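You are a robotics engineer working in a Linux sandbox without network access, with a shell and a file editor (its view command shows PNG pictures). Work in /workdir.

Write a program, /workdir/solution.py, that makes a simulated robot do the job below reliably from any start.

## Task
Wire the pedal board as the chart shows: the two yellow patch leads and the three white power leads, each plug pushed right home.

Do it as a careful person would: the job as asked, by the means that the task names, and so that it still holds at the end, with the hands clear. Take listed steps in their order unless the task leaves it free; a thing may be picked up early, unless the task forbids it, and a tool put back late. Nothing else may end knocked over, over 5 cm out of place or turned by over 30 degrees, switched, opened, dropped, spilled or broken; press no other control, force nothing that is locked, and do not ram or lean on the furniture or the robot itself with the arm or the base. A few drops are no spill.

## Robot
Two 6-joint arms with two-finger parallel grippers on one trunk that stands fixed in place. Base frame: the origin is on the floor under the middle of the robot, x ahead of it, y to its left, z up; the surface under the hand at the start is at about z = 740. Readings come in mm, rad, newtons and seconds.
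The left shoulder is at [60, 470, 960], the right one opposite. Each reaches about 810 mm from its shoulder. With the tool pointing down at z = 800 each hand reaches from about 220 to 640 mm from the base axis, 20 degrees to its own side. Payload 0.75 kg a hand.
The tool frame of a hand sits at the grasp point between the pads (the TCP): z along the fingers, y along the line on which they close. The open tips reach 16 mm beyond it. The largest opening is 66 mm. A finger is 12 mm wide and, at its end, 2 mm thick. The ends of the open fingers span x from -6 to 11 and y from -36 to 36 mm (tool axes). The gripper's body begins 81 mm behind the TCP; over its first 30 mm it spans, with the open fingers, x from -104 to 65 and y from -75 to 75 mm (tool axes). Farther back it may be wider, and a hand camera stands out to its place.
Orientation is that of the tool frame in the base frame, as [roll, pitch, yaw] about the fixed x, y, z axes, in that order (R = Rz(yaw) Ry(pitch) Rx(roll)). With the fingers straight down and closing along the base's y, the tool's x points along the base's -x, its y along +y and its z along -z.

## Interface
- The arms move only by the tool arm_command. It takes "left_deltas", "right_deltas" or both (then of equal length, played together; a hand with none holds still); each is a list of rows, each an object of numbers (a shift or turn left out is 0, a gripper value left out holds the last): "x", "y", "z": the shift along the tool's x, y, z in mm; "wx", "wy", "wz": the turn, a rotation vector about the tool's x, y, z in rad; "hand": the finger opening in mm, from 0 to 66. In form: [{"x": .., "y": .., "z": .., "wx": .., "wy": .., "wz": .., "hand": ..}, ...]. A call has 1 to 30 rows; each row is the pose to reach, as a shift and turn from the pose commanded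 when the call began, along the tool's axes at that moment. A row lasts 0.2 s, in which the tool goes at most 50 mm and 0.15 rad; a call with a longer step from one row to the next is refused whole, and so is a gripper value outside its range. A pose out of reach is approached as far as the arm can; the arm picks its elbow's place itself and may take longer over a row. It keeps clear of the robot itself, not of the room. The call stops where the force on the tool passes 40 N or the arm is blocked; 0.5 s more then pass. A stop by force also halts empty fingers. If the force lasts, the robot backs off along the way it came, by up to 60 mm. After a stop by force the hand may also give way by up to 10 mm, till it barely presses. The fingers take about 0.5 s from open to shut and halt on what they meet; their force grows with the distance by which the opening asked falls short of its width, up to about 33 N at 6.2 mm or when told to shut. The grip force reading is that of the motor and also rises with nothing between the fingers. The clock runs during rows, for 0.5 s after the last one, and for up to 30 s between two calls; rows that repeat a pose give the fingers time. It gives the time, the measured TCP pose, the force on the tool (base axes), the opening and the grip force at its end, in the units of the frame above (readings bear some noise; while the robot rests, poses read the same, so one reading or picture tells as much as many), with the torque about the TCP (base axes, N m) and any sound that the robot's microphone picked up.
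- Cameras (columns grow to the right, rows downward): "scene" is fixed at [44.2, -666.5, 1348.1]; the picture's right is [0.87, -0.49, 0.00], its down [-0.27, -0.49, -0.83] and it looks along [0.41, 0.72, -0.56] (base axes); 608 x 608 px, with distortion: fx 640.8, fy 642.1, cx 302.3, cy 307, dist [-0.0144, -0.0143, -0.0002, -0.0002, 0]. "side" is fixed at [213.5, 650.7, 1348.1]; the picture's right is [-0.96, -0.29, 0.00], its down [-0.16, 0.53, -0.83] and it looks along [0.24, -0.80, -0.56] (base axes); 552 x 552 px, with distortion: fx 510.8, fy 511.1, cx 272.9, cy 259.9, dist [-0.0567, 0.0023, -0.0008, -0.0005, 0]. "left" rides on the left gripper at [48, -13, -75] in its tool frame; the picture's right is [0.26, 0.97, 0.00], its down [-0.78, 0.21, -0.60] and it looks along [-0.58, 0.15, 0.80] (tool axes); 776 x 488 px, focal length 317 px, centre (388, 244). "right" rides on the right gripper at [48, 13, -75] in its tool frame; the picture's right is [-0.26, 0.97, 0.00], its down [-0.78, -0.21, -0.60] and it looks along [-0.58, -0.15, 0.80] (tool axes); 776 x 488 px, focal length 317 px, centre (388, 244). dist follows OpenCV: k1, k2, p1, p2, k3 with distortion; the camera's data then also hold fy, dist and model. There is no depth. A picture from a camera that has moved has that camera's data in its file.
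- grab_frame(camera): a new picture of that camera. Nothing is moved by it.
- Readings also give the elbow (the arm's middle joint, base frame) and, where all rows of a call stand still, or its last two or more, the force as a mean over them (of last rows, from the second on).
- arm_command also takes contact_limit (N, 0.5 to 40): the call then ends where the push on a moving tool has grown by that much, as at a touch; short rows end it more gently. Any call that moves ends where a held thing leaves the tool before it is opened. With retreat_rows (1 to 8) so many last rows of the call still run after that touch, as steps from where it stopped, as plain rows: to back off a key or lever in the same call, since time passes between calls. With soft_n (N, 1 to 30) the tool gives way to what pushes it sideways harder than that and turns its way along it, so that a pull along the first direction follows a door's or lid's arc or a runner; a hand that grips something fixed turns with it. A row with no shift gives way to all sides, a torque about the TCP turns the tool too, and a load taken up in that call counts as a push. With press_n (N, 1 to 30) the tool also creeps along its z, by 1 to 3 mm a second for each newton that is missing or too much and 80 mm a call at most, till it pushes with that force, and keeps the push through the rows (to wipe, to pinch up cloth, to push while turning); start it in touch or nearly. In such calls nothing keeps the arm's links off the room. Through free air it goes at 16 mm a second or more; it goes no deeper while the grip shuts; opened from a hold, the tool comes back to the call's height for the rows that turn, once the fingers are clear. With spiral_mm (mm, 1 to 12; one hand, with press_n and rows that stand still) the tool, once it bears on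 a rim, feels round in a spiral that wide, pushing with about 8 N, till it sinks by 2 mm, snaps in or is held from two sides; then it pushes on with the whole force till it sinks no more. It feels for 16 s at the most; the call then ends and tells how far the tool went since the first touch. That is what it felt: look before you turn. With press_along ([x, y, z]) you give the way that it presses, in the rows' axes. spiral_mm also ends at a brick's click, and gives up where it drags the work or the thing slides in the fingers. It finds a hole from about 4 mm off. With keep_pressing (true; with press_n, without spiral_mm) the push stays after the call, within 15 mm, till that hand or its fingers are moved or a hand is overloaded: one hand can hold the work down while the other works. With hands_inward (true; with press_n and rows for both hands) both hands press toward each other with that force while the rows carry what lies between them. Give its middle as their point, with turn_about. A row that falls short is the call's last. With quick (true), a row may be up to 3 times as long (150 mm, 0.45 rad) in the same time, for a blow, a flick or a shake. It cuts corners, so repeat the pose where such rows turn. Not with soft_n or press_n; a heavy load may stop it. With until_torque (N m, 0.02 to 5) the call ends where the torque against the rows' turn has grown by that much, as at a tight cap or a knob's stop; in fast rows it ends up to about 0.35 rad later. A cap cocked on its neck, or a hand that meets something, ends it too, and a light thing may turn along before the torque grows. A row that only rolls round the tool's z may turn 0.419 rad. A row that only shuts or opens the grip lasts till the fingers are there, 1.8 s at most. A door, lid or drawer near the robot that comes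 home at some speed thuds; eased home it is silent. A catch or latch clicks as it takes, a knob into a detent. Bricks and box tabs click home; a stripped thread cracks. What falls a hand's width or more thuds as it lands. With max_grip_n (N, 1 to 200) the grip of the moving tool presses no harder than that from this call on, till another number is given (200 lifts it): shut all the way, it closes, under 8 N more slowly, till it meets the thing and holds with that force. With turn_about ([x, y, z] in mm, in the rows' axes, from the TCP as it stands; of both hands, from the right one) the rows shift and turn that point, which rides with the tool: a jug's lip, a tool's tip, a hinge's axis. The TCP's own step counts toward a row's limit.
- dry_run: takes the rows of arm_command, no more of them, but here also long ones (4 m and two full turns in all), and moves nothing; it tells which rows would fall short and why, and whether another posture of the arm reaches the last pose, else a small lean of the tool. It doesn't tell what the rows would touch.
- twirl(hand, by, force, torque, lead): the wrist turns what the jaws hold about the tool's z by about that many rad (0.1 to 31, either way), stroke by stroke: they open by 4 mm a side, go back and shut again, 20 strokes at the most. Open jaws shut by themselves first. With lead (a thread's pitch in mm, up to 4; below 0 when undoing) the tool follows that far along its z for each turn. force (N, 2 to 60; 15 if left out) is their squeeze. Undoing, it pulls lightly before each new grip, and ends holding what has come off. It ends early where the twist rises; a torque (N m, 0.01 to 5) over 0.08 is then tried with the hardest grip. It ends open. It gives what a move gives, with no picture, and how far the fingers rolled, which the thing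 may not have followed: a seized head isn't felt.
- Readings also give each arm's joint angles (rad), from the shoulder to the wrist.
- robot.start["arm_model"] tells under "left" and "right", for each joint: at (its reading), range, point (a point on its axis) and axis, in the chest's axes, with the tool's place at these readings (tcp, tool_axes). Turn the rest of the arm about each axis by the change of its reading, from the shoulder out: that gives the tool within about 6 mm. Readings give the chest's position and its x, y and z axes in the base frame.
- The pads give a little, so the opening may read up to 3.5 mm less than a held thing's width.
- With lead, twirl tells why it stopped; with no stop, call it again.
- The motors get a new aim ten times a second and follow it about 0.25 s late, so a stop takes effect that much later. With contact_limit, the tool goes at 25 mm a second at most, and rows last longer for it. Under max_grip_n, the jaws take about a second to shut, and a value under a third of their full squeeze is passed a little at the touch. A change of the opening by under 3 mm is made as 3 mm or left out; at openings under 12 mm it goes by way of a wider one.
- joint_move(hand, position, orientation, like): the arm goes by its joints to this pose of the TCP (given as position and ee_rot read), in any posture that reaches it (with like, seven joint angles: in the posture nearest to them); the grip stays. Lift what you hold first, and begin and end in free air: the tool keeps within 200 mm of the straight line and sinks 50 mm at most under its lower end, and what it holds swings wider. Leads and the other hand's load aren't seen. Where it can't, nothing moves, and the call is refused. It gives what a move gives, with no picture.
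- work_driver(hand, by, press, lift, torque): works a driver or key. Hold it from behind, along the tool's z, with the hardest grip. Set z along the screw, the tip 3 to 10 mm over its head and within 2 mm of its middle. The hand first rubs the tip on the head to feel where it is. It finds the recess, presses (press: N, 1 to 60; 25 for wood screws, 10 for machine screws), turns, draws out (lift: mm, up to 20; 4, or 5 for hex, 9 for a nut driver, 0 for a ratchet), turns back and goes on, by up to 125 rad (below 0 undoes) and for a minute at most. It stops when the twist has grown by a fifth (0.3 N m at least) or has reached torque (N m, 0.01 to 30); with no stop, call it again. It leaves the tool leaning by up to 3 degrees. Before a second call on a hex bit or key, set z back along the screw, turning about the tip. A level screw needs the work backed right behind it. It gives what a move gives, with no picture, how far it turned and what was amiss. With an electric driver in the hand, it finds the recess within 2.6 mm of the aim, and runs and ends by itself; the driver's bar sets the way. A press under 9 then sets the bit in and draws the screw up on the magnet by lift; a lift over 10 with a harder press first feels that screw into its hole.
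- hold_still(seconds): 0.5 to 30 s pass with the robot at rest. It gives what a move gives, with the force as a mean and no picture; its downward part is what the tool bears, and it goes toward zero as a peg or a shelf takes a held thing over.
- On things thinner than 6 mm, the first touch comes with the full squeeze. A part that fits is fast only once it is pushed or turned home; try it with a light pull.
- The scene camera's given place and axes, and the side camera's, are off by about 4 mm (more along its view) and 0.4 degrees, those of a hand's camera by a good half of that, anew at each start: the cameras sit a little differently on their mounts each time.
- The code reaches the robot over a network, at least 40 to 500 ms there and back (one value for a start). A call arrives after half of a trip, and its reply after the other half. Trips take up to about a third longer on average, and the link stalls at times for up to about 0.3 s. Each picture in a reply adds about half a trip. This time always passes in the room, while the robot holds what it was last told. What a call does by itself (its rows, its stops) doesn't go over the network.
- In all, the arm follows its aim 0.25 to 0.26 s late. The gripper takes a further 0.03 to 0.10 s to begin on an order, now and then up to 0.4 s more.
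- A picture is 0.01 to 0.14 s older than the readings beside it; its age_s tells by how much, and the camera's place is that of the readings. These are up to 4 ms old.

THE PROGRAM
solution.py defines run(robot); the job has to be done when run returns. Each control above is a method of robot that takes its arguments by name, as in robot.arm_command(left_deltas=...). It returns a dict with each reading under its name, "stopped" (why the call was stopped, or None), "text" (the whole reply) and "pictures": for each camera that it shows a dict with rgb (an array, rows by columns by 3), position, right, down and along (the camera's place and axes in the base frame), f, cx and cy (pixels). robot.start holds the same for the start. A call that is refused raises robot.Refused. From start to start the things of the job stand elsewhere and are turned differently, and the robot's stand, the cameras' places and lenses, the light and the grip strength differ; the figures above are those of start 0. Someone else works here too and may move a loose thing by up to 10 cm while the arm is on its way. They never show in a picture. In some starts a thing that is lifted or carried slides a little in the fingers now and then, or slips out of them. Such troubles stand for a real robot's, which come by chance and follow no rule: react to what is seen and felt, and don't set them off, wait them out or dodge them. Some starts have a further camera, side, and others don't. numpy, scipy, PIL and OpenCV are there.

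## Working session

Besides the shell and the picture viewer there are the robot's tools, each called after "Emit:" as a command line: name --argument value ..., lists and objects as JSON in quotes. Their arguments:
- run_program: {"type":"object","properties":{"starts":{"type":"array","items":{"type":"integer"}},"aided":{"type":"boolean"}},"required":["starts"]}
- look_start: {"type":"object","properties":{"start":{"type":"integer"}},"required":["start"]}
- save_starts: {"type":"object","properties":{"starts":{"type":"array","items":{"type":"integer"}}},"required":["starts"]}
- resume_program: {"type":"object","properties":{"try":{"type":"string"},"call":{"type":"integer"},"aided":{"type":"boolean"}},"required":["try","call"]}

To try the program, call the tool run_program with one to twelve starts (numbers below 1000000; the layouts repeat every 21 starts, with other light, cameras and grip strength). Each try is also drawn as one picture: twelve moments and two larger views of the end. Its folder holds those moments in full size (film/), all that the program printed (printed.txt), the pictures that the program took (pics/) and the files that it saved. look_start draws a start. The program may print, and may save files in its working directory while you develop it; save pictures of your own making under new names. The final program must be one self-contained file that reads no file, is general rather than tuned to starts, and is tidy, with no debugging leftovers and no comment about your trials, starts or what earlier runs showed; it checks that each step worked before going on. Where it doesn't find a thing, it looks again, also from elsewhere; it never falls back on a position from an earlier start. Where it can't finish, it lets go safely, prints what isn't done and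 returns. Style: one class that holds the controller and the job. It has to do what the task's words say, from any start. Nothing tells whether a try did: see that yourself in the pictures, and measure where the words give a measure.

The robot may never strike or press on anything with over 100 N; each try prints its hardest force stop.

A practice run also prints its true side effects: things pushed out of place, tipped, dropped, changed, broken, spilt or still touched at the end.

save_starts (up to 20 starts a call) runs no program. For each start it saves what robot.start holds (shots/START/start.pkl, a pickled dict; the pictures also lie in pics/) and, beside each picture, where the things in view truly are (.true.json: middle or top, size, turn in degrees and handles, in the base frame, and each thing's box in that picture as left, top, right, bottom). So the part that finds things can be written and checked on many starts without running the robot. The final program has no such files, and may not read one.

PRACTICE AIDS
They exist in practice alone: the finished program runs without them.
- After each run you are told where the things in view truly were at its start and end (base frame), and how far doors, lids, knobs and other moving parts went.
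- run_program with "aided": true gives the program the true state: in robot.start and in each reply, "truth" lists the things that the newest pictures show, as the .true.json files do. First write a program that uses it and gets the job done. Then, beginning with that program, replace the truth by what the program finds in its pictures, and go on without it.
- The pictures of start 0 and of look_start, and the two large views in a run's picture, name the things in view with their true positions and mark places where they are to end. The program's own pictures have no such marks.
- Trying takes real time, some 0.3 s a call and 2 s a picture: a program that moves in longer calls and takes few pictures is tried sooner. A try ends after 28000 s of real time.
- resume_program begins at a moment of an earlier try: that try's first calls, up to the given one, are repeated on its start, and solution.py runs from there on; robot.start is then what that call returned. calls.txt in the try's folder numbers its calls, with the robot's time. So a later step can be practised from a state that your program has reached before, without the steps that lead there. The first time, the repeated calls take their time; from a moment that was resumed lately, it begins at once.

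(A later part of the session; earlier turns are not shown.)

Emit:
run_program --starts '[200,201,202,203,204,205,206,207,208,209,210,211]' --aided false

```text
start 200: the program ran to its end; ended at 1059 s after 583 calls; force stops 0; side effects: none; picture: runs/031_start200/film.png
truly, at the start (base frame, mm): yellow patch lead middle [322.0, 215.0, 745.0]; yellow patch plug middle [429.0, 247.0, 747.0], turned 97.0 degrees; yellow patch plug middle [435.0, 212.0, 747.0], turned 98.0 degrees; yellow patch lead middle [259.0, -16.0, 744.0]; yellow patch plug middle [351.0, 52.0, 747.0], turned 115.0 degrees; yellow patch plug middle [370.0, 7.0, 747.0], turned 111.0 degrees; white power lead middle [349.0, 317.0, 742.0]; white power plug middle [458.0, 346.0, 745.0], turned 92.0 degrees; white power plug middle [460.0, 298.0, 745.0], turned 92.0 degrees; white power lead middle [291.0, 208.0, 743.0]; white power plug middle [396.0, 170.0, 746.0], turned 59.0 degrees; white power plug middle [370.0, 126.0, 745.0], turned 59.0 degrees; white power lead middle [293.0, -56.0, 742.0]; white power plug middle [406.0, -46.0, 745.0], turned 84.0 degrees; white power plug middle [400.0, -94.0, 745.0], turned 82.0 degrees; blue-tipped pole piece middle [366.0, 505.0, 754.0], turned -90.0 degrees
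truly, at the end (base frame, mm): yellow patch lead middle [427.0, 180.0, 763.0]; yellow patch plug middle [530.0, 260.0, 786.0], turned 87.0 degrees; yellow patch plug middle [520.0, 81.0, 786.0], turned 87.0 degrees; yellow patch lead middle [410.0, -7.0, 761.0]; yellow patch plug middle [515.0, 1.0, 786.0], turned 87.0 degrees; yellow patch plug middle [513.0, -49.0, 786.0], turned 87.0 degrees; white power lead middle [412.0, 259.0, 765.0]; white power plug middle [522.0, 301.0, 786.0], turned 87.0 degrees; white power plug middle [517.0, 211.0, 786.0], turned 87.0 degrees; white power lead middle [425.0, 114.0, 761.0]; white power plug middle [512.0, 131.0, 786.0], turned -93.0 degrees; white power plug middle [507.0, 42.0, 786.0], turned -94.0 degrees; white power lead middle [424.0, 46.0, 764.0]; white power plug middle [515.0, 171.0, 786.0], turned 87.0 degrees; white power plug middle [500.0, -88.0, 786.0], turned 87.0 degrees; white rewound pickup middle [490.0, -263.0, 749.0], turned -6.0 degrees
truly, parts that move: brown flat box left front ear turns from 90 (shut) to 0 (open) degrees: -0 at the start, -0 to -0 on the way, -0 at the end
Setback: something is in the way of the fingers
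Setback: something is in the way of the fingers
Setback: the plug is not where it was
Setback: something is in the way of the fingers
Setback: the plug sits badly in the fingers

start 201: the program ran to its end; ended at 622 s after 372 calls; force stops 0; side effects: none; picture: runs/031_start201/film.png
truly, at the start (base frame, mm): yellow patch lead middle [288.0, 64.0, 743.0]; yellow patch plug middle [390.0, 113.0, 747.0], turned 103.0 degrees; yellow patch plug middle [401.0, 67.0, 747.0], turned 103.0 degrees; yellow patch lead middle [309.0, -95.0, 746.0]; yellow patch plug middle [417.0, -128.0, 747.0], turned 60.0 degrees; yellow patch plug middle [394.0, -171.0, 747.0], turned 60.0 degrees; white power lead middle [354.0, 197.0, 742.0]; white power plug middle [440.0, 271.0, 745.0], turned 118.0 degrees; white power plug middle [462.0, 229.0, 745.0], turned 118.0 degrees; white power lead middle [305.0, -79.0, 742.0]; white power plug middle [402.0, -21.0, 745.0], turned 111.0 degrees; white power plug middle [415.0, -62.0, 745.0], turned 104.0 degrees; white power lead middle [359.0, -248.0, 742.0]; white power plug middle [471.0, -228.0, 745.0], turned 88.0 degrees; white power plug middle [469.0, -276.0, 745.0], turned 88.0 degrees; red-tipped pole piece middle [330.0, 355.0, 754.0], turned -90.0 degrees
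truly, at the end (base frame, mm): yellow patch lead middle [423.0, 54.0, 768.0]; yellow patch plug middle [520.0, 148.0, 786.0], turned 92.0 degrees; yellow patch plug middle [526.0, -32.0, 786.0], turned 91.0 degrees; yellow patch lead middle [421.0, -141.0, 767.0]; yellow patch plug middle [528.0, -112.0, 786.0], turned 92.0 degrees; yellow patch plug middle [530.0, -162.0, 786.0], turned 92.0 degrees; white power lead middle [403.0, 136.0, 764.0]; white power plug middle [509.0, 188.0, 786.0], turned 92.0 degrees; white power plug middle [512.0, 98.0, 786.0], turned 92.0 degrees; white power lead middle [409.0, -35.0, 762.0]; white power plug middle [514.0, 18.0, 786.0], turned 92.0 degrees; white power plug middle [517.0, -72.0, 786.0], turned 92.0 degrees; white power lead middle [431.0, -74.0, 771.0]; white power plug middle [513.0, 57.0, 786.0], turned 92.0 degrees; white power plug middle [521.0, -202.0, 786.0], turned 91.0 degrees; red-tipped pole piece middle [330.0, 355.0, 754.0], turned -90.0 degrees
truly, parts that move: brown flat box left front ear turns from 90 (shut) to 0 (open) degrees: -0 at the start, -0 to -0 on the way, -0 at the end

start 202: the program ran to its end; ended at 744 s after 427 calls; force stops 0; side effects: none; picture: runs/031_start202/film.png
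truly, at the start (base frame, mm): yellow patch lead middle [300.0, 239.0, 743.0]; yellow patch plug middle [413.0, 241.0, 747.0], turned 79.0 degrees; yellow patch plug middle [404.0, 194.0, 747.0], turned 79.0 degrees; yellow patch lead middle [353.0, 34.0, 743.0]; yellow patch plug middle [466.0, 19.0, 747.0], turned 70.0 degrees; yellow patch plug middle [449.0, -26.0, 747.0], turned 70.0 degrees; white power lead middle [341.0, 335.0, 742.0]; white power plug middle [442.0, 386.0, 745.0], turned 104.0 degrees; white power plug middle [454.0, 339.0, 745.0], turned 104.0 degrees; white power lead middle [350.0, 137.0, 742.0]; white power plug middle [462.0, 128.0, 745.0], turned 73.0 degrees; white power plug middle [448.0, 82.0, 745.0], turned 73.0 degrees; white power lead middle [338.0, -60.0, 742.0]; white power plug middle [450.0, -74.0, 745.0], turned 70.0 degrees; white power plug middle [434.0, -120.0, 745.0], turned 70.0 degrees; red-tipped pole piece middle [380.0, 505.0, 754.0], turned -90.0 degrees
truly, at the end (base frame, mm): yellow patch lead middle [433.0, 158.0, 771.0]; yellow patch plug middle [525.0, 259.0, 786.0], turned 95.0 degrees; yellow patch plug middle [541.0, 79.0, 786.0], turned 95.0 degrees; yellow patch lead middle [449.0, -10.0, 779.0]; yellow patch plug middle [548.0, 0.0, 786.0], turned 95.0 degrees; yellow patch plug middle [552.0, -50.0, 786.0], turned 95.0 degrees; white power lead middle [409.0, 240.0, 764.0]; white power plug middle [511.0, 298.0, 786.0], turned 95.0 degrees; white power plug middle [519.0, 208.0, 786.0], turned 95.0 degrees; white power lead middle [424.0, 73.0, 763.0]; white power plug middle [526.0, 128.0, 786.0], turned 95.0 degrees; white power plug middle [534.0, 39.0, 786.0], turned 95.0 degrees;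 white power lead middle [445.0, 29.0, 789.0]; white power plug middle [523.0, 168.0, 786.0], turned 96.0 degrees; white power plug middle [545.0, -90.0, 786.0], turned 93.0 degrees; brown flat box left front ear middle [410.0, -362.0, 741.0], turned to -0.0 degrees (shut 90.0, open 0.0)
truly, parts that move: brown flat box inner wall turns from 90 (shut) to 0 (open) degrees: -0 at the start, -0 to -0 on the way, -0 at the end; brown flat box left front ear turns from 90 (shut) to 0 (open) degrees: -0 at the start, -0 to -0 on the way, -0 at the end

start 203: the program ran to its end; ended at 3385 s after 1654 calls; force stops 0; side effects: none; picture: runs/031_start203/film.png
truly, at the start (base frame, mm): yellow patch lead middle [315.0, 273.0, 743.0]; yellow patch plug middle [421.0, 234.0, 747.0], turned 57.0 degrees; yellow patch plug middle [395.0, 193.0, 747.0], turned 57.0 degrees; yellow patch lead middle [332.0, 37.0, 743.0]; yellow patch plug middle [445.0, 34.0, 747.0], turned 76.0 degrees; yellow patch plug middle [434.0, -13.0, 747.0], turned 76.0 degrees; white power lead middle [304.0, 360.0, 742.0]; white power plug middle [417.0, 353.0, 745.0], turned 74.0 degrees; white power plug middle [404.0, 307.0, 745.0], turned 74.0 degrees; white power lead middle [368.0, 127.0, 742.0]; white power plug middle [480.0, 146.0, 745.0], turned 87.0 degrees; white power plug middle [477.0, 98.0, 745.0], turned 87.0 degrees; white power lead middle [368.0, -173.0, 742.0]; white power plug middle [457.0, -103.0, 745.0], turned 116.0 degrees; white power plug middle [478.0, -146.0, 745.0], turned 116.0 degrees; blue-tipped pole piece middle [416.0, 505.0, 754.0], turned -90.0 degrees
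truly, at the end (base frame, mm): yellow patch lead middle [455.0, 213.0, 766.0]; yellow patch plug middle [558.0, 299.0, 786.0], turned 89.0 degrees; yellow patch plug middle [551.0, 120.0, 786.0], turned 89.0 degrees; yellow patch lead middle [443.0, 17.0, 765.0]; yellow patch plug middle [552.0, 40.0, 786.0], turned 89.0 degrees; yellow patch plug middle [551.0, -10.0, 786.0], turned 89.0 degrees; white power lead middle [441.0, 294.0, 764.0]; white power plug middle [549.0, 340.0, 786.0], turned 89.0 degrees; white power plug middle [547.0, 250.0, 786.0], turned 89.0 degrees; white power lead middle [520.0, 99.0, 761.0]; white power plug middle [550.0, 180.0, 754.0], turned 39.0 degrees; white power plug middle [548.0, 4.0, 745.0], turned 176.0 degrees; white power lead middle [488.0, 84.0, 779.0]; white power plug middle [546.0, 210.0, 786.0], turned 89.0 degrees; white power plug middle [540.0, -49.0, 786.0], turned 86.0 degrees; brown flat box left front ear middle [410.0, -362.0, 741.0], turned to -0.0 degrees (shut 90.0, open 0.0)
truly, parts that move: brown flat box inner wall turns from 90 (shut) to 0 (open) degrees: -0 at the start, -0 to -0 on the way, -0 at the end; brown flat box left front ear turns from 90 (shut) to 0 (open) degrees: -0 at the start, -0 to -0 on the way, -0 at the end
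Setback: the plug is out of reach
Setback: the plug is out of reach
Setback: the plug is out of reach
Setback: the plug is out of reach
Setback: the plug is out of reach
Setback: the plug is out of reach
Setback: the plug is out of reach
Setback: the plug is out of reach
Setback: the plug is out of reach
Setback: the plug is out of reach
Setback: the plug is out of reach
Setback: the plug is out of reach
Setback: the plug is out of reach
Setback: the plug is out of reach
Setback: the plug is out of reach
Setback: the plug is out of reach
Setback: the plug is out of reach
Setback: the plug is not to be seen
Setback: the plug is not to be seen
Setback: the plug is out of reach
Setback: the plug is out of reach
Setback: the plug is out of reach
Setback: the plug is not to be seen
Setback: the plug is not to be seen
Setback: the plug is not to be seen
Setback: the plug is out of reach
Setback: the plug is out of reach
Setback: the plug is out of reach
Setback: the plug is not to be seen
Setback: the plug is not to be seen
Setback: the plug is not to be seen
Setback: the plug is out of reach
Setback: the plug is out of reach
Setback: the plug is out of reach
Setback: the plug is not to be seen
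Setback: the plug is not to be seen
Setback: the plug is not to be seen
Setback: the plug is out of reach
Setback: the plug is out of reach
Setback: the plug is out of reach
Setback: the plug is not to be seen
Setback: the plug is not to be seen
Not done: the yellow plug of CHORUS IN is not known to be home.
Not done: the white plug of POWER 18 V is not known to be home.
Not done: the white plug of CHORUS 18 V is not known to be home.

start 204: the program ran to its end; ended at 649 s after 402 calls; force stops 0; side effects: none; picture: runs/031_start204/film.png
truly, at the start (base frame, mm): yellow patch lead middle [343.0, 67.0, 743.0]; yellow patch plug middle [453.0, 93.0, 747.0], turned 91.0 degrees; yellow patch plug middle [454.0, 46.0, 747.0], turned 91.0 degrees; yellow patch lead middle [346.0, -153.0, 743.0]; yellow patch plug middle [455.0, -122.0, 747.0], turned 93.0 degrees; yellow patch plug middle [457.0, -170.0, 747.0], turned 93.0 degrees; white power lead middle [282.0, 205.0, 742.0]; white power plug middle [391.0, 175.0, 745.0], turned 62.0 degrees; white power plug middle [369.0, 133.0, 745.0], turned 62.0 degrees; white power lead middle [363.0, -31.0, 742.0]; white power plug middle [476.0, -28.0, 745.0], turned 79.0 degrees; white power plug middle [467.0, -76.0, 745.0], turned 79.0 degrees; white power lead middle [260.0, -244.0, 742.0]; white power plug middle [373.0, -240.0, 745.0], turned 80.0 degrees; white power plug middle [364.0, -288.0, 745.0], turned 80.0 degrees; red-tipped pole piece middle [330.0, 355.0, 754.0], turned -90.0 degrees
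truly, at the end (base frame, mm): yellow patch lead middle [421.0, 13.0, 767.0]; yellow patch plug middle [521.0, 103.0, 786.0], turned 90.0 degrees; yellow patch plug middle [521.0, -77.0, 786.0], turned 90.0 degrees; yellow patch lead middle [412.0, -183.0, 768.0]; yellow patch plug middle [520.0, -157.0, 786.0], turned 90.0 degrees; yellow patch plug middle [520.0, -207.0, 786.0], turned 90.0 degrees; white power lead middle [404.0, 96.0, 764.0]; white power plug middle [511.0, 143.0, 786.0], turned 90.0 degrees; white power plug middle [511.0, 53.0, 786.0], turned 90.0 degrees; white power lead middle [404.0, -76.0, 762.0]; white power plug middle [511.0, -27.0, 786.0], turned 90.0 degrees; white power plug middle [510.0, -117.0, 786.0], turned 90.0 degrees; white power lead middle [424.0, -115.0, 770.0]; white power plug middle [511.0, 13.0, 786.0], turned 90.0 degrees; white power plug middle [510.0, -247.0, 786.0], turned 90.0 degrees; red-tipped pole piece middle [330.0, 355.0, 754.0], turned -90.0 degrees
truly, parts that move: brown flat box left front ear turns from 90 (shut) to 0 (open) degrees: -0 at the start, -0 to -0 on the way, -0 at the end

start 205: the program ran to its end; ended at 736 s after 442 calls; force stops 0; side effects: none; picture: runs/031_start205/film.png
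truly, at the start (base frame, mm): yellow patch lead middle [310.0, 237.0, 743.0]; yellow patch plug middle [423.0, 244.0, 747.0], turned 82.0 degrees; yellow patch plug middle [416.0, 197.0, 747.0], turned 82.0 degrees; yellow patch lead middle [326.0, 61.0, 743.0]; yellow patch plug middle [438.0, 62.0, 747.0], turned 80.0 degrees; yellow patch plug middle [430.0, 15.0, 747.0], turned 76.0 degrees; white power lead middle [365.0, 414.0, 742.0]; white power plug middle [478.0, 414.0, 745.0], turned 78.0 degrees; white power plug middle [468.0, 367.0, 745.0], turned 78.0 degrees; white power lead middle [367.0, 126.0, 742.0]; white power plug middle [478.0, 146.0, 745.0], turned 88.0 degrees; white power plug middle [476.0, 98.0, 745.0], turned 88.0 degrees; white power lead middle [308.0, -14.0, 742.0]; white power plug middle [418.0, -41.0, 745.0], turned 65.0 degrees; white power plug middle [397.0, -84.0, 745.0], turned 62.0 degrees; red-tipped pole piece middle [380.0, 505.0, 754.0], turned -90.0 degrees
truly, at the end (base frame, mm): yellow patch lead middle [434.0, 234.0, 768.0]; yellow patch plug middle [539.0, 317.0, 786.0], turned 87.0 degrees; yellow patch plug middle [529.0, 138.0, 786.0], turned 87.0 degrees; yellow patch lead middle [416.0, 40.0, 765.0]; yellow patch plug middle [525.0, 58.0, 786.0], turned 87.0 degrees; yellow patch plug middle [522.0, 8.0, 786.0], turned 87.0 degrees; white power lead middle [421.0, 316.0, 765.0]; white power plug middle [531.0, 358.0, 786.0], turned 87.0 degrees; white power plug middle [526.0, 268.0, 786.0], turned 87.0 degrees; white power lead middle [413.0, 147.0, 764.0]; white power plug middle [522.0, 188.0, 786.0], turned 87.0 degrees; white power plug middle [517.0, 98.0, 786.0], turned 87.0 degrees; white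 power lead middle [429.0, 104.0, 773.0]; white power plug middle [524.0, 228.0, 786.0], turned 87.0 degrees; white power plug middle [510.0, -31.0, 786.0], turned 86.0 degrees; brown flat box left front ear middle [410.0, -362.0, 741.0], turned to -0.0 degrees (shut 90.0, open 0.0)
truly, parts that move: brown flat box inner wall turns from 90 (shut) to 0 (open) degrees: -0 at the start, -0 to -0 on the way, -0 at the end; brown flat box left front ear turns from 90 (shut) to 0 (open) degrees: -0 at the start, -0 to -0 on the way, -0 at the end

start 206: the program ran to its end; ended at 1167 s after 564 calls; force stops 0; side effects: none; picture: runs/031_start206/film.png
truly, at the start (base frame, mm): yellow patch lead middle [286.0, 134.0, 743.0]; yellow patch plug middle [398.0, 121.0, 747.0], turned 71.0 degrees; yellow patch plug middle [383.0, 76.0, 747.0], turned 71.0 degrees; yellow patch lead middle [283.0, -79.0, 746.0]; yellow patch plug middle [392.0, -124.0, 747.0], turned 57.0 degrees; yellow patch plug middle [354.0, -162.0, 747.0], turned 57.0 degrees; white power lead middle [338.0, 262.0, 742.0]; white power plug middle [451.0, 266.0, 745.0], turned 80.0 degrees; white power plug middle [442.0, 219.0, 745.0], turned 80.0 degrees; white power lead middle [352.0, -83.0, 743.0]; white power plug middle [454.0, -46.0, 745.0], turned 92.0 degrees; white power plug middle [469.0, -94.0, 745.0], turned 96.0 degrees; white power lead middle [365.0, -150.0, 743.0]; white power plug middle [476.0, -171.0, 745.0], turned 67.0 degrees; white power plug middle [457.0, -215.0, 745.0], turned 67.0 degrees; red-tipped pole piece middle [330.0, 355.0, 754.0], turned -90.0 degrees
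truly, at the end (base frame, mm): yellow patch lead middle [427.0, 56.0, 765.0]; yellow patch plug middle [530.0, 143.0, 786.0], turned 88.0 degrees; yellow patch plug middle [522.0, -36.0, 786.0], turned 87.0 degrees; yellow patch lead middle [409.0, -135.0, 771.0]; yellow patch plug middle [519.0, -116.0, 786.0], turned 87.0 degrees; yellow patch plug middle [517.0, -166.0, 786.0], turned 87.0 degrees; white power lead middle [413.0, 141.0, 764.0]; white power plug middle [522.0, 184.0, 786.0], turned 88.0 degrees; white power plug middle [518.0, 94.0, 786.0], turned 88.0 degrees; white power lead middle [419.0, -17.0, 763.0]; white power plug middle [514.0, 14.0, 786.0], turned 87.0 degrees; white power plug middle [510.0, -76.0, 786.0], turned 87.0 degrees; white power lead middle [425.0, -71.0, 771.0]; white power plug middle [516.0, 54.0, 786.0], turned 88.0 degrees; white power plug middle [505.0, -206.0, 786.0], turned 87.0 degrees; red-tipped pole piece middle [330.0, 355.0, 754.0], turned -90.0 degrees
truly, parts that move: brown flat box left front ear turns from 90 (shut) to 0 (open) degrees: -0 at the start, -0 to -0 on the way, -0 at the end

start 207: the program ran to its end; ended at 749 s after 408 calls; force stops 0; side effects: none; picture: runs/031_start207/film.png
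truly, at the start (base frame, mm): yellow patch lead middle [345.0, 250.0, 743.0]; yellow patch plug middle [461.0, 251.0, 747.0], turned 66.0 degrees; yellow patch plug middle [442.0, 208.0, 747.0], turned 66.0 degrees; yellow patch lead middle [282.0, 87.0, 744.0]; yellow patch plug middle [392.0, 113.0, 747.0], turned 91.0 degrees; yellow patch plug middle [393.0, 65.0, 747.0], turned 91.0 degrees; white power lead middle [270.0, 289.0, 742.0]; white power plug middle [383.0, 281.0, 745.0], turned 74.0 degrees; white power plug middle [369.0, 235.0, 745.0], turned 74.0 degrees; white power lead middle [354.0, 112.0, 742.0]; white power plug middle [465.0, 134.0, 745.0], turned 89.0 degrees; white power plug middle [465.0, 86.0, 745.0], turned 89.0 degrees; white power lead middle [366.0, -19.0, 742.0]; white power plug middle [478.0, -36.0, 745.0], turned 69.0 degrees; white power plug middle [460.0, -81.0, 745.0], turned 69.0 degrees; blue-tipped pole piece middle [416.0, 505.0, 754.0], turned -90.0 degrees
truly, at the end (base frame, mm): yellow patch lead middle [446.0, 184.0, 769.0]; yellow patch plug middle [530.0, 298.0, 786.0], turned 98.0 degrees; yellow patch plug middle [554.0, 120.0, 786.0], turned 98.0 degrees; yellow patch lead middle [462.0, 2.0, 765.0]; yellow patch plug middle [565.0, 41.0, 786.0], turned 98.0 degrees; yellow patch plug middle [572.0, -9.0, 786.0], turned 98.0 degrees; white power lead middle [414.0, 273.0, 765.0]; white power plug middle [514.0, 336.0, 786.0], turned 98.0 degrees; white power plug middle [526.0, 247.0, 786.0], turned 98.0 degrees; white power lead middle [438.0, 105.0, 762.0]; white power plug middle [537.0, 168.0, 786.0], turned 98.0 degrees; white power plug middle [550.0, 79.0, 786.0], turned 98.0 degrees; white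 power lead middle [465.0, 65.0, 771.0]; white power plug middle [532.0, 207.0, 786.0], turned 98.0 degrees; white power plug middle [567.0, -50.0, 786.0], turned 99.0 degrees; brown flat box left front ear middle [410.0, -362.0, 741.0], turned to -0.0 degrees (shut 90.0, open 0.0)
truly, parts that move: brown flat box inner wall turns from 90 (shut) to 0 (open) degrees: -0 at the start, -0 to -0 on the way, -0 at the end; brown flat box left front ear turns from 90 (shut) to 0 (open) degrees: -0 at the start, -0 to -0 on the way, -0 at the end

start 208: the program ran to its end; ended at 674 s after 403 calls; force stops 0; side effects: none; picture: runs/031_start208/film.png
truly, at the start (base frame, mm): yellow patch lead middle [309.0, 155.0, 743.0]; yellow patch plug middle [422.0, 146.0, 747.0], turned 73.0 degrees; yellow patch plug middle [408.0, 100.0, 747.0], turned 73.0 degrees; yellow patch lead middle [353.0, -100.0, 743.0]; yellow patch plug middle [455.0, -50.0, 747.0], turned 104.0 degrees; yellow patch plug middle [466.0, -96.0, 747.0], turned 104.0 degrees; white power lead middle [323.0, 251.0, 742.0]; white power plug middle [435.0, 270.0, 745.0], turned 87.0 degrees; white power plug middle [432.0, 222.0, 745.0], turned 87.0 degrees; white power lead middle [371.0, 50.0, 742.0]; white power plug middle [483.0, 62.0, 745.0], turned 84.0 degrees; white power plug middle [478.0, 14.0, 745.0], turned 84.0 degrees; white power lead middle [330.0, -188.0, 742.0]; white power plug middle [436.0, -147.0, 745.0], turned 99.0 degrees; white power plug middle [443.0, -195.0, 745.0], turned 99.0 degrees; pedal board middle [580.0, 63.0, 782.0], turned -90.0 degrees
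truly, at the end (base frame, mm): yellow patch lead middle [423.0, 126.0, 765.0]; yellow patch plug middle [521.0, 217.0, 786.0], turned 90.0 degrees; yellow patch plug middle [522.0, 38.0, 786.0], turned 90.0 degrees; yellow patch lead middle [414.0, -67.0, 765.0]; yellow patch plug middle [522.0, -42.0, 786.0], turned 90.0 degrees; yellow patch plug middle [522.0, -92.0, 786.0], turned 90.0 degrees; white power lead middle [404.0, 209.0, 764.0]; white power plug middle [511.0, 257.0, 786.0], turned 90.0 degrees; white power plug middle [511.0, 168.0, 786.0], turned 90.0 degrees; white power lead middle [405.0, 44.0, 763.0]; white power plug middle [511.0, 87.0, 786.0], turned 90.0 degrees; white power plug middle [512.0, -3.0, 786.0], turned 90.0 degrees; white power lead middle [425.0, -3.0, 772.0]; white power plug middle [511.0, 128.0, 786.0], turned 90.0 degrees; white power plug middle [512.0, -132.0, 786.0], turned 90.0 degrees; red-tipped pole piece middle [380.0, 405.0, 754.0], turned -90.0 degrees
truly, parts that move: brown flat box left front ear turns from 90 (shut) to 0 (open) degrees: -0 at the start, -0 to -0 on the way, -0 at the end

start 209: the program ran to its end; ended at 805 s after 431 calls; force stops 0; side effects: none; picture: runs/031_start209/film.png
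truly, at the start (base frame, mm): yellow patch lead middle [312.0, 9.0, 743.0]; yellow patch plug middle [399.0, 80.0, 747.0], turned 118.0 degrees; yellow patch plug middle [422.0, 38.0, 747.0], turned 118.0 degrees; yellow patch lead middle [264.0, -155.0, 743.0]; yellow patch plug middle [370.0, -115.0, 747.0], turned 98.0 degrees; yellow patch plug middle [377.0, -163.0, 747.0], turned 98.0 degrees; white power lead middle [287.0, 205.0, 742.0]; white power plug middle [400.0, 199.0, 745.0], turned 75.0 degrees; white power plug middle [388.0, 153.0, 745.0], turned 75.0 degrees; white power lead middle [279.0, -69.0, 742.0]; white power plug middle [381.0, -20.0, 745.0], turned 104.0 degrees; white power plug middle [392.0, -67.0, 745.0], turned 104.0 degrees; white power lead middle [332.0, -221.0, 742.0]; white power plug middle [444.0, -203.0, 745.0], turned 87.0 degrees; white power plug middle [441.0, -251.0, 745.0], turned 87.0 degrees; red-tipped pole piece middle [330.0, 355.0, 754.0], turned -90.0 degrees
truly, at the end (base frame, mm): yellow patch lead middle [400.0, 23.0, 769.0]; yellow patch plug middle [498.0, 117.0, 786.0], turned 92.0 degrees; yellow patch plug middle [503.0, -63.0, 786.0], turned 91.0 degrees; yellow patch lead middle [398.0, -169.0, 765.0]; yellow patch plug middle [505.0, -143.0, 786.0], turned 92.0 degrees; yellow patch plug middle [507.0, -193.0, 786.0], turned 92.0 degrees; white power lead middle [380.0, 108.0, 764.0]; white power plug middle [486.0, 157.0, 786.0], turned 92.0 degrees; white power plug middle [489.0, 67.0, 786.0], turned 91.0 degrees; white power lead middle [386.0, -56.0, 764.0]; white power plug middle [491.0, -13.0, 786.0], turned 91.0 degrees; white power plug middle [494.0, -103.0, 786.0], turned 92.0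 degrees; white power lead middle [406.0, -105.0, 775.0]; white power plug middle [490.0, 27.0, 786.0], turned 92.0 degrees; white power plug middle [497.0, -233.0, 786.0], turned 91.0 degrees; red-tipped pole piece middle [330.0, 355.0, 754.0], turned -90.0 degrees
truly, parts that move: brown flat box left front ear turns from 90 (shut) to 0 (open) degrees: -0 at the start, -0 to -0 on the way, -0 at the end

start 210: the program ran to its end; ended at 713 s after 411 calls; force stops 0; side effects: none; picture: runs/031_start210/film.png
truly, at the start (base frame, mm): yellow patch lead middle [341.0, 82.0, 743.0]; yellow patch plug middle [450.0, 112.0, 747.0], turned 93.0 degrees; yellow patch plug middle [453.0, 64.0, 747.0], turned 93.0 degrees; yellow patch lead middle [357.0, -93.0, 743.0]; yellow patch plug middle [469.0, -107.0, 747.0], turned 70.0 degrees; yellow patch plug middle [453.0, -152.0, 747.0], turned 70.0 degrees; white power lead middle [346.0, 177.0, 742.0]; white power plug middle [456.0, 205.0, 745.0], turned 92.0 degrees; white power plug middle [457.0, 157.0, 745.0], turned 92.0 degrees; white power lead middle [342.0, 14.0, 742.0]; white power plug middle [455.0, 22.0, 745.0], turned 82.0 degrees; white power plug middle [448.0, -25.0, 745.0], turned 82.0 degrees; white power lead middle [311.0, -277.0, 742.0]; white power plug middle [418.0, -241.0, 745.0], turned 96.0 degrees; white power plug middle [423.0, -289.0, 745.0], turned 96.0 degrees; pedal board middle [581.0, -33.0, 782.0], turned -90.0 degrees
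truly, at the end (base frame, mm): yellow patch lead middle [430.0, 29.0, 769.0]; yellow patch plug middle [530.0, 121.0, 786.0], turned 90.0 degrees; yellow patch plug middle [530.0, -59.0, 786.0], turned 90.0 degrees; yellow patch lead middle [423.0, -164.0, 765.0]; yellow patch plug middle [530.0, -139.0, 786.0], turned 90.0 degrees; yellow patch plug middle [530.0, -189.0, 786.0], turned 90.0 degrees; white power lead middle [412.0, 113.0, 764.0]; white power plug middle [519.0, 161.0, 786.0], turned 90.0 degrees; white power plug middle [519.0, 71.0, 786.0], turned 90.0 degrees; white power lead middle [413.0, -58.0, 764.0]; white power plug middle [520.0, -9.0, 786.0], turned 90.0 degrees; white power plug middle [520.0, -99.0, 786.0], turned 90.0 degrees; white power lead middle [432.0, -98.0, 774.0]; white power plug middle [520.0, 31.0, 786.0], turned 91.0 degrees; white power plug middle [520.0, -229.0, 786.0], turned 90.0 degrees; red-tipped pole piece middle [380.0, 355.0, 754.0], turned -90.0 degrees
truly, parts that move: brown flat box left front ear turns from 90 (shut) to 0 (open) degrees: -0 at the start, -0 to -0 on the way, -0 at the end

start 211: the program ran to its end; ended at 649 s after 385 calls; force stops 0; side effects: none; picture: runs/031_start211/film.png
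truly, at the start (base frame, mm): yellow patch lead middle [315.0, 102.0, 743.0]; yellow patch plug middle [426.0, 83.0, 747.0], turned 68.0 degrees; yellow patch plug middle [408.0, 38.0, 747.0], turned 68.0 degrees; yellow patch lead middle [301.0, -116.0, 743.0]; yellow patch plug middle [412.0, -98.0, 747.0], turned 87.0 degrees; yellow patch plug middle [409.0, -146.0, 747.0], turned 87.0 degrees; white power lead middle [271.0, 186.0, 742.0]; white power plug middle [384.0, 184.0, 745.0], turned 77.0 degrees; white power plug middle [373.0, 138.0, 745.0], turned 77.0 degrees; white power lead middle [315.0, -39.0, 742.0]; white power plug middle [425.0, -11.0, 745.0], turned 92.0 degrees; white power plug middle [426.0, -59.0, 745.0], turned 92.0 degrees; white power lead middle [313.0, -239.0, 742.0]; white power plug middle [426.0, -237.0, 745.0], turned 79.0 degrees; white power plug middle [416.0, -284.0, 745.0], turned 79.0 degrees; pedal board middle [559.0, -19.0, 782.0], turned -85.0 degrees
truly, at the end (base frame, mm): yellow patch lead middle [395.0, 31.0, 769.0]; yellow patch plug middle [487.0, 130.0, 786.0], turned 95.0 degrees; yellow patch plug middle [502.0, -49.0, 786.0], turned 94.0 degrees; yellow patch lead middle [404.0, -163.0, 765.0]; yellow patch plug middle [509.0, -129.0, 786.0], turned 95.0 degrees; yellow patch plug middle [513.0, -179.0, 786.0], turned 95.0 degrees; white power lead middle [370.0, 114.0, 764.0]; white power plug middle [473.0, 169.0, 785.0], turned 95.0 degrees; white power plug middle [481.0, 79.0, 786.0], turned 95.0 degrees; white power lead middle [385.0, -51.0, 763.0]; white power plug middle [488.0, -1.0, 785.0], turned 95.0 degrees; white power plug middle [496.0, -90.0, 786.0], turned 95.0 degrees; white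 power lead middle [409.0, -97.0, 773.0]; white power plug middle [484.0, 39.0, 786.0], turned 95.0 degrees; white power plug middle [507.0, -220.0, 786.0], turned 95.0 degrees; red-tipped pole piece middle [330.0, 355.0, 754.0], turned -90.0 degrees
truly, parts that move: brown flat box left front ear turns from 90 (shut) to 0 (open) degrees: -0 at the start, -0 to -0 on the way, -0 at the end
Setback: the plug is not where it was
Setback: the plug is not where it was
```

View /workdir/runs/031_start203/film.png

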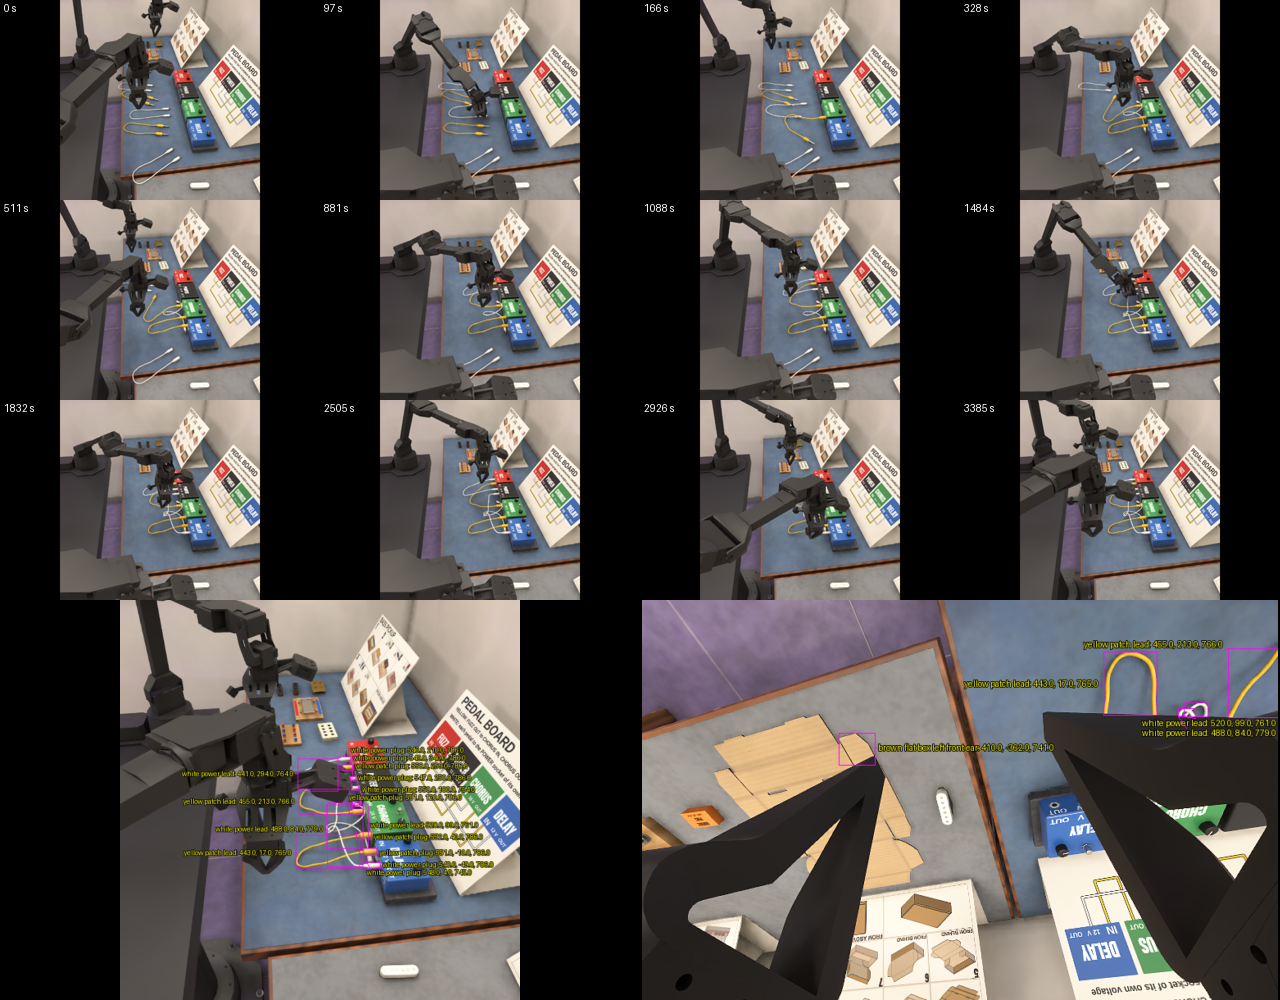

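```bash
cd /workdir; cp solution.py old/solution_v10.py; ls runs/031_start203 | head; ls runs/031_start203/pics | wc -l; ls runs/031_start203/film; sed -n 1,6p runs/031_start203/calls.txt | cut -c1-200; grep -n -i "heard\|snap\|pop\|thud" runs/031_start203/calls.txt | head -20 | cut -c1-200
```

```text
calls.txt
film
film.png
pics
printed.txt
solution.py
1308
00_0s.png
01_97s.png
02_166s.png
03_328s.png
04_511s.png
05_881s.png
06_1088s.png
07_1484s.png
08_1832s.png
09_2505s.png
10_2926s.png
11_3385s.png
1 1.0 s joint_move
2 2.0 s joint_move
3 2.3 s grab_frame
4 6.2 s grab_frame
5 14.1 s arm_command
6 14.4 s grab_frame
```

```bash
cd /workdir && python3 - <<'E'
import cv2,glob,numpy as np
fs=sorted(glob.glob('runs/031_start203/film/*.png'))
ims=[]
for f in fs[:9]:
    I=cv2.imread(f); I=I[150:560,150:500]; I=cv2.resize(I,None,fx=1.3,fy=1.3); cv2.putText(I,f.split('/')[-1],(5,20),0,.7,(0,255,0),2); ims.append(I)
cv2.imwrite('tmp/m.png',np.vstack([np.hstack(ims[i:i+3]) for i in (0,3,6)]))
E
ls runs/031_start203/pics | head -8; awk '{print $1,$2,$4}' runs/031_start203/calls.txt | awk 'NR%40==0' | tr '\n' ';'
```

```text
000_left.json
000_left.png
000_right.json
000_right.png
000_scene.json
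000_scene.png
000_side.json
000_side.png
40 92.9 arm_command;80 159.3 arm_command;120 228.6 grab_frame;160 290.6 arm_command;200 375.8 arm_command;240 458.9 grab_frame;280 531.8 arm_command;320 602.2 grab_frame;360 672.9 arm_command;400 750.1 arm_command;440 832.5 grab_frame;480 906.3 arm_command;520 986.8 grab_frame;560 1070.8 arm_command;600 1154.1 grab_frame;640 1225.2 arm_command;680 1310.5 arm_command;720 1391.5 arm_command;760 1472.4 grab_frame;800 1543.7 grab_frame;840 1628.1 grab_frame;880 1711.9 arm_command;920 1793.6 grab_frame;960 1884.3 arm_command;1000 1970.6 arm_command;1040 2056.2 arm_command;1080 2143.8 grab_frame;1120 2228.6 arm_command;1160 2314.9 grab_frame;1200 2401.3 arm_command;1240 2491.2 grab_frame;1280 2576.8 arm_command;1320 2658.4 grab_frame;1360 2748.8 grab_frame;1400 2832.8 arm_command;1440 2913.3 grab_frame;1480 2999.3 arm_command;1520 3086.5 grab_frame;1560 3174.6 arm_command;1600 3260.6 grab_frame;1640 3355.2 arm_command;
```

View /workdir/tmp/m.png

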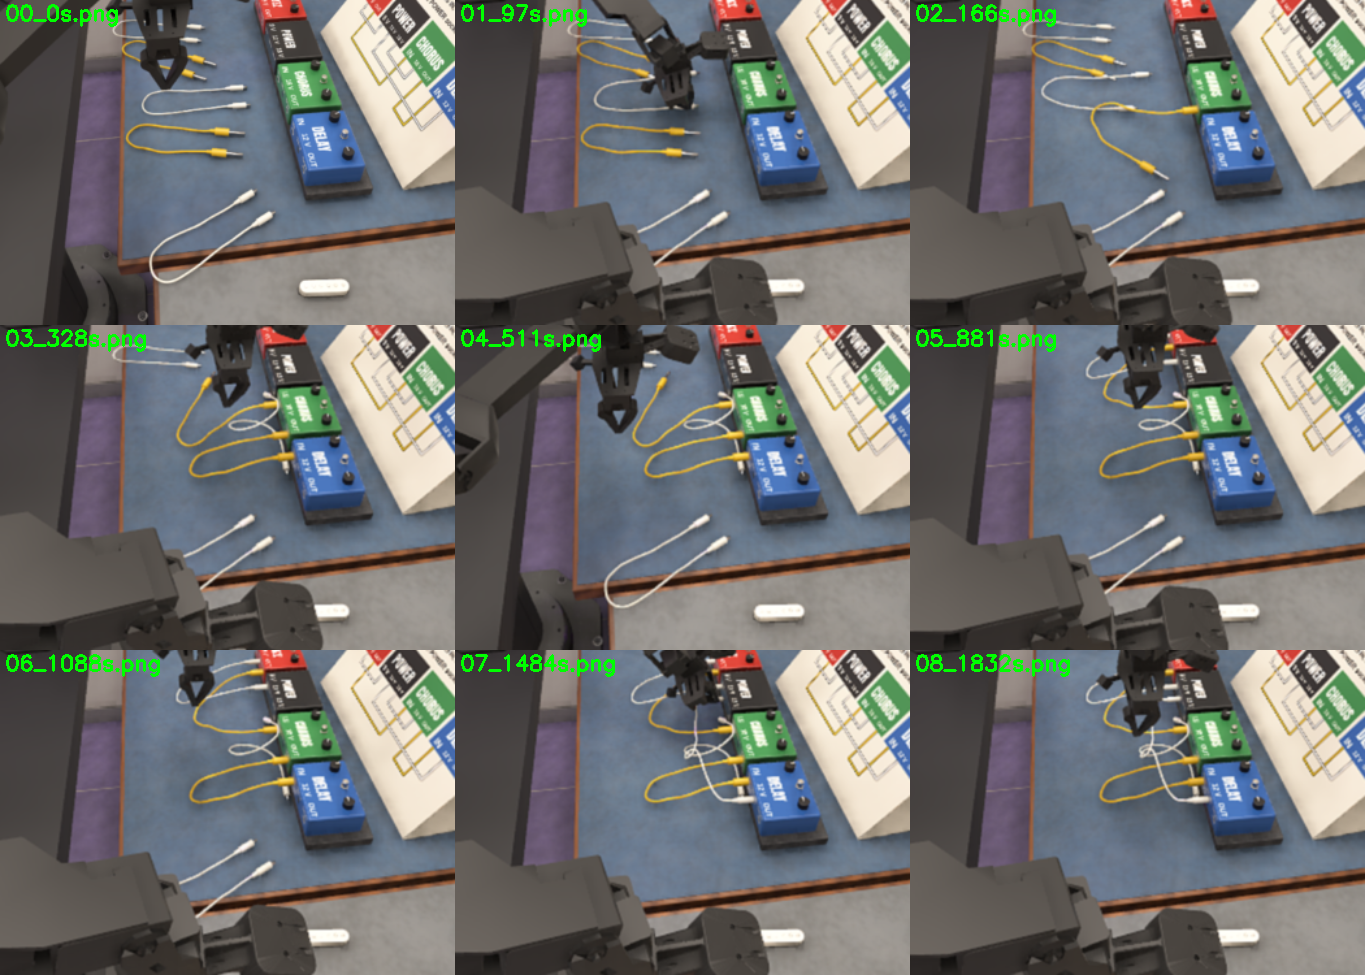

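```bash
cd /workdir && ls runs/031_start203/pics/*.png | sed -n 20,80p | xargs -n1 basename | tr '\n' ' '; grep grab_frame runs/031_start203/calls.txt | sed -n 15,75p | awk '{printf "%s ",$1}'
```

```text
065_left.png 067_left.png 070_left.png 078_left.png 080_left.png 1000_left.png 1003_left.png 1006_right.png 1009_left.png 1012_right.png 1014_left.png 1016_left.png 1018_right.png 1020_left.png 1022_left.png 1025_left.png 1027_left.png 1029_left.png 1031_left.png 1033_left.png 1036_right.png 1038_right.png 1040_left.png 1042_left.png 1044_right.png 1046_left.png 1049_left.png 1052_left.png 1054_left.png 1056_left.png 1058_left.png 105_right.png 1061_right.png 1064_left.png 1067_right.png 1069_left.png 1071_left.png 1073_right.png 1075_left.png 1077_left.png 1080_left.png 1082_left.png 1084_left.png 1086_left.png 1088_left.png 108_right.png 1091_right.png 1093_right.png 1095_left.png 1098_left.png 1100_left.png 1102_right.png 1105_left.png 1107_left.png 1109_left.png 1111_left.png 1114_right.png 1117_left.png 111_left.png 1120_right.png 1122_left.png 49 51 53 55 62 64 85 87 90 92 98 100 120 122 124 126 132 134 150 156 162 171 173 175 177 179 181 184 187 190 192 194 197 199 203 212 214 216 218 221 224 227 229 231 233 235 238 240 245 251 260 262 264 266 268 271 273 275 277 279 281 
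```

```bash
cd /workdir && cat > pm.py <<'E'
import cv2,glob,sys,numpy as np,os
d,a,b=sys.argv[1],int(sys.argv[2]),int(sys.argv[3]); st=int(sys.argv[4]) if len(sys.argv)>4 else 1
fs=sorted([f for f in glob.glob(f'runs/{d}/pics/*.png') if ('left' in f or 'right' in f)],key=lambda f:int(os.path.basename(f).split('_')[0]))
fs=[f for f in fs if a<=int(os.path.basename(f).split('_')[0])<=b][::st][:20]
ims=[]
for f in fs:
    I=cv2.imread(f)[::-1,::-1]; I=np.ascontiguousarray(cv2.resize(I,None,fx=.55,fy=.55,interpolation=cv2.INTER_AREA)); cv2.putText(I,os.path.basename(f),(5,20),0,.7,(0,255,0),2); ims.append(I)
while len(ims)%4: ims.append(0*ims[0])
cv2.imwrite('tmp/m.png',np.vstack([np.hstack(ims[i:i+4]) for i in range(0,len(ims),4)]))
E
python3 pm.py 031_start203 78 160
```

```text
(no output)
```

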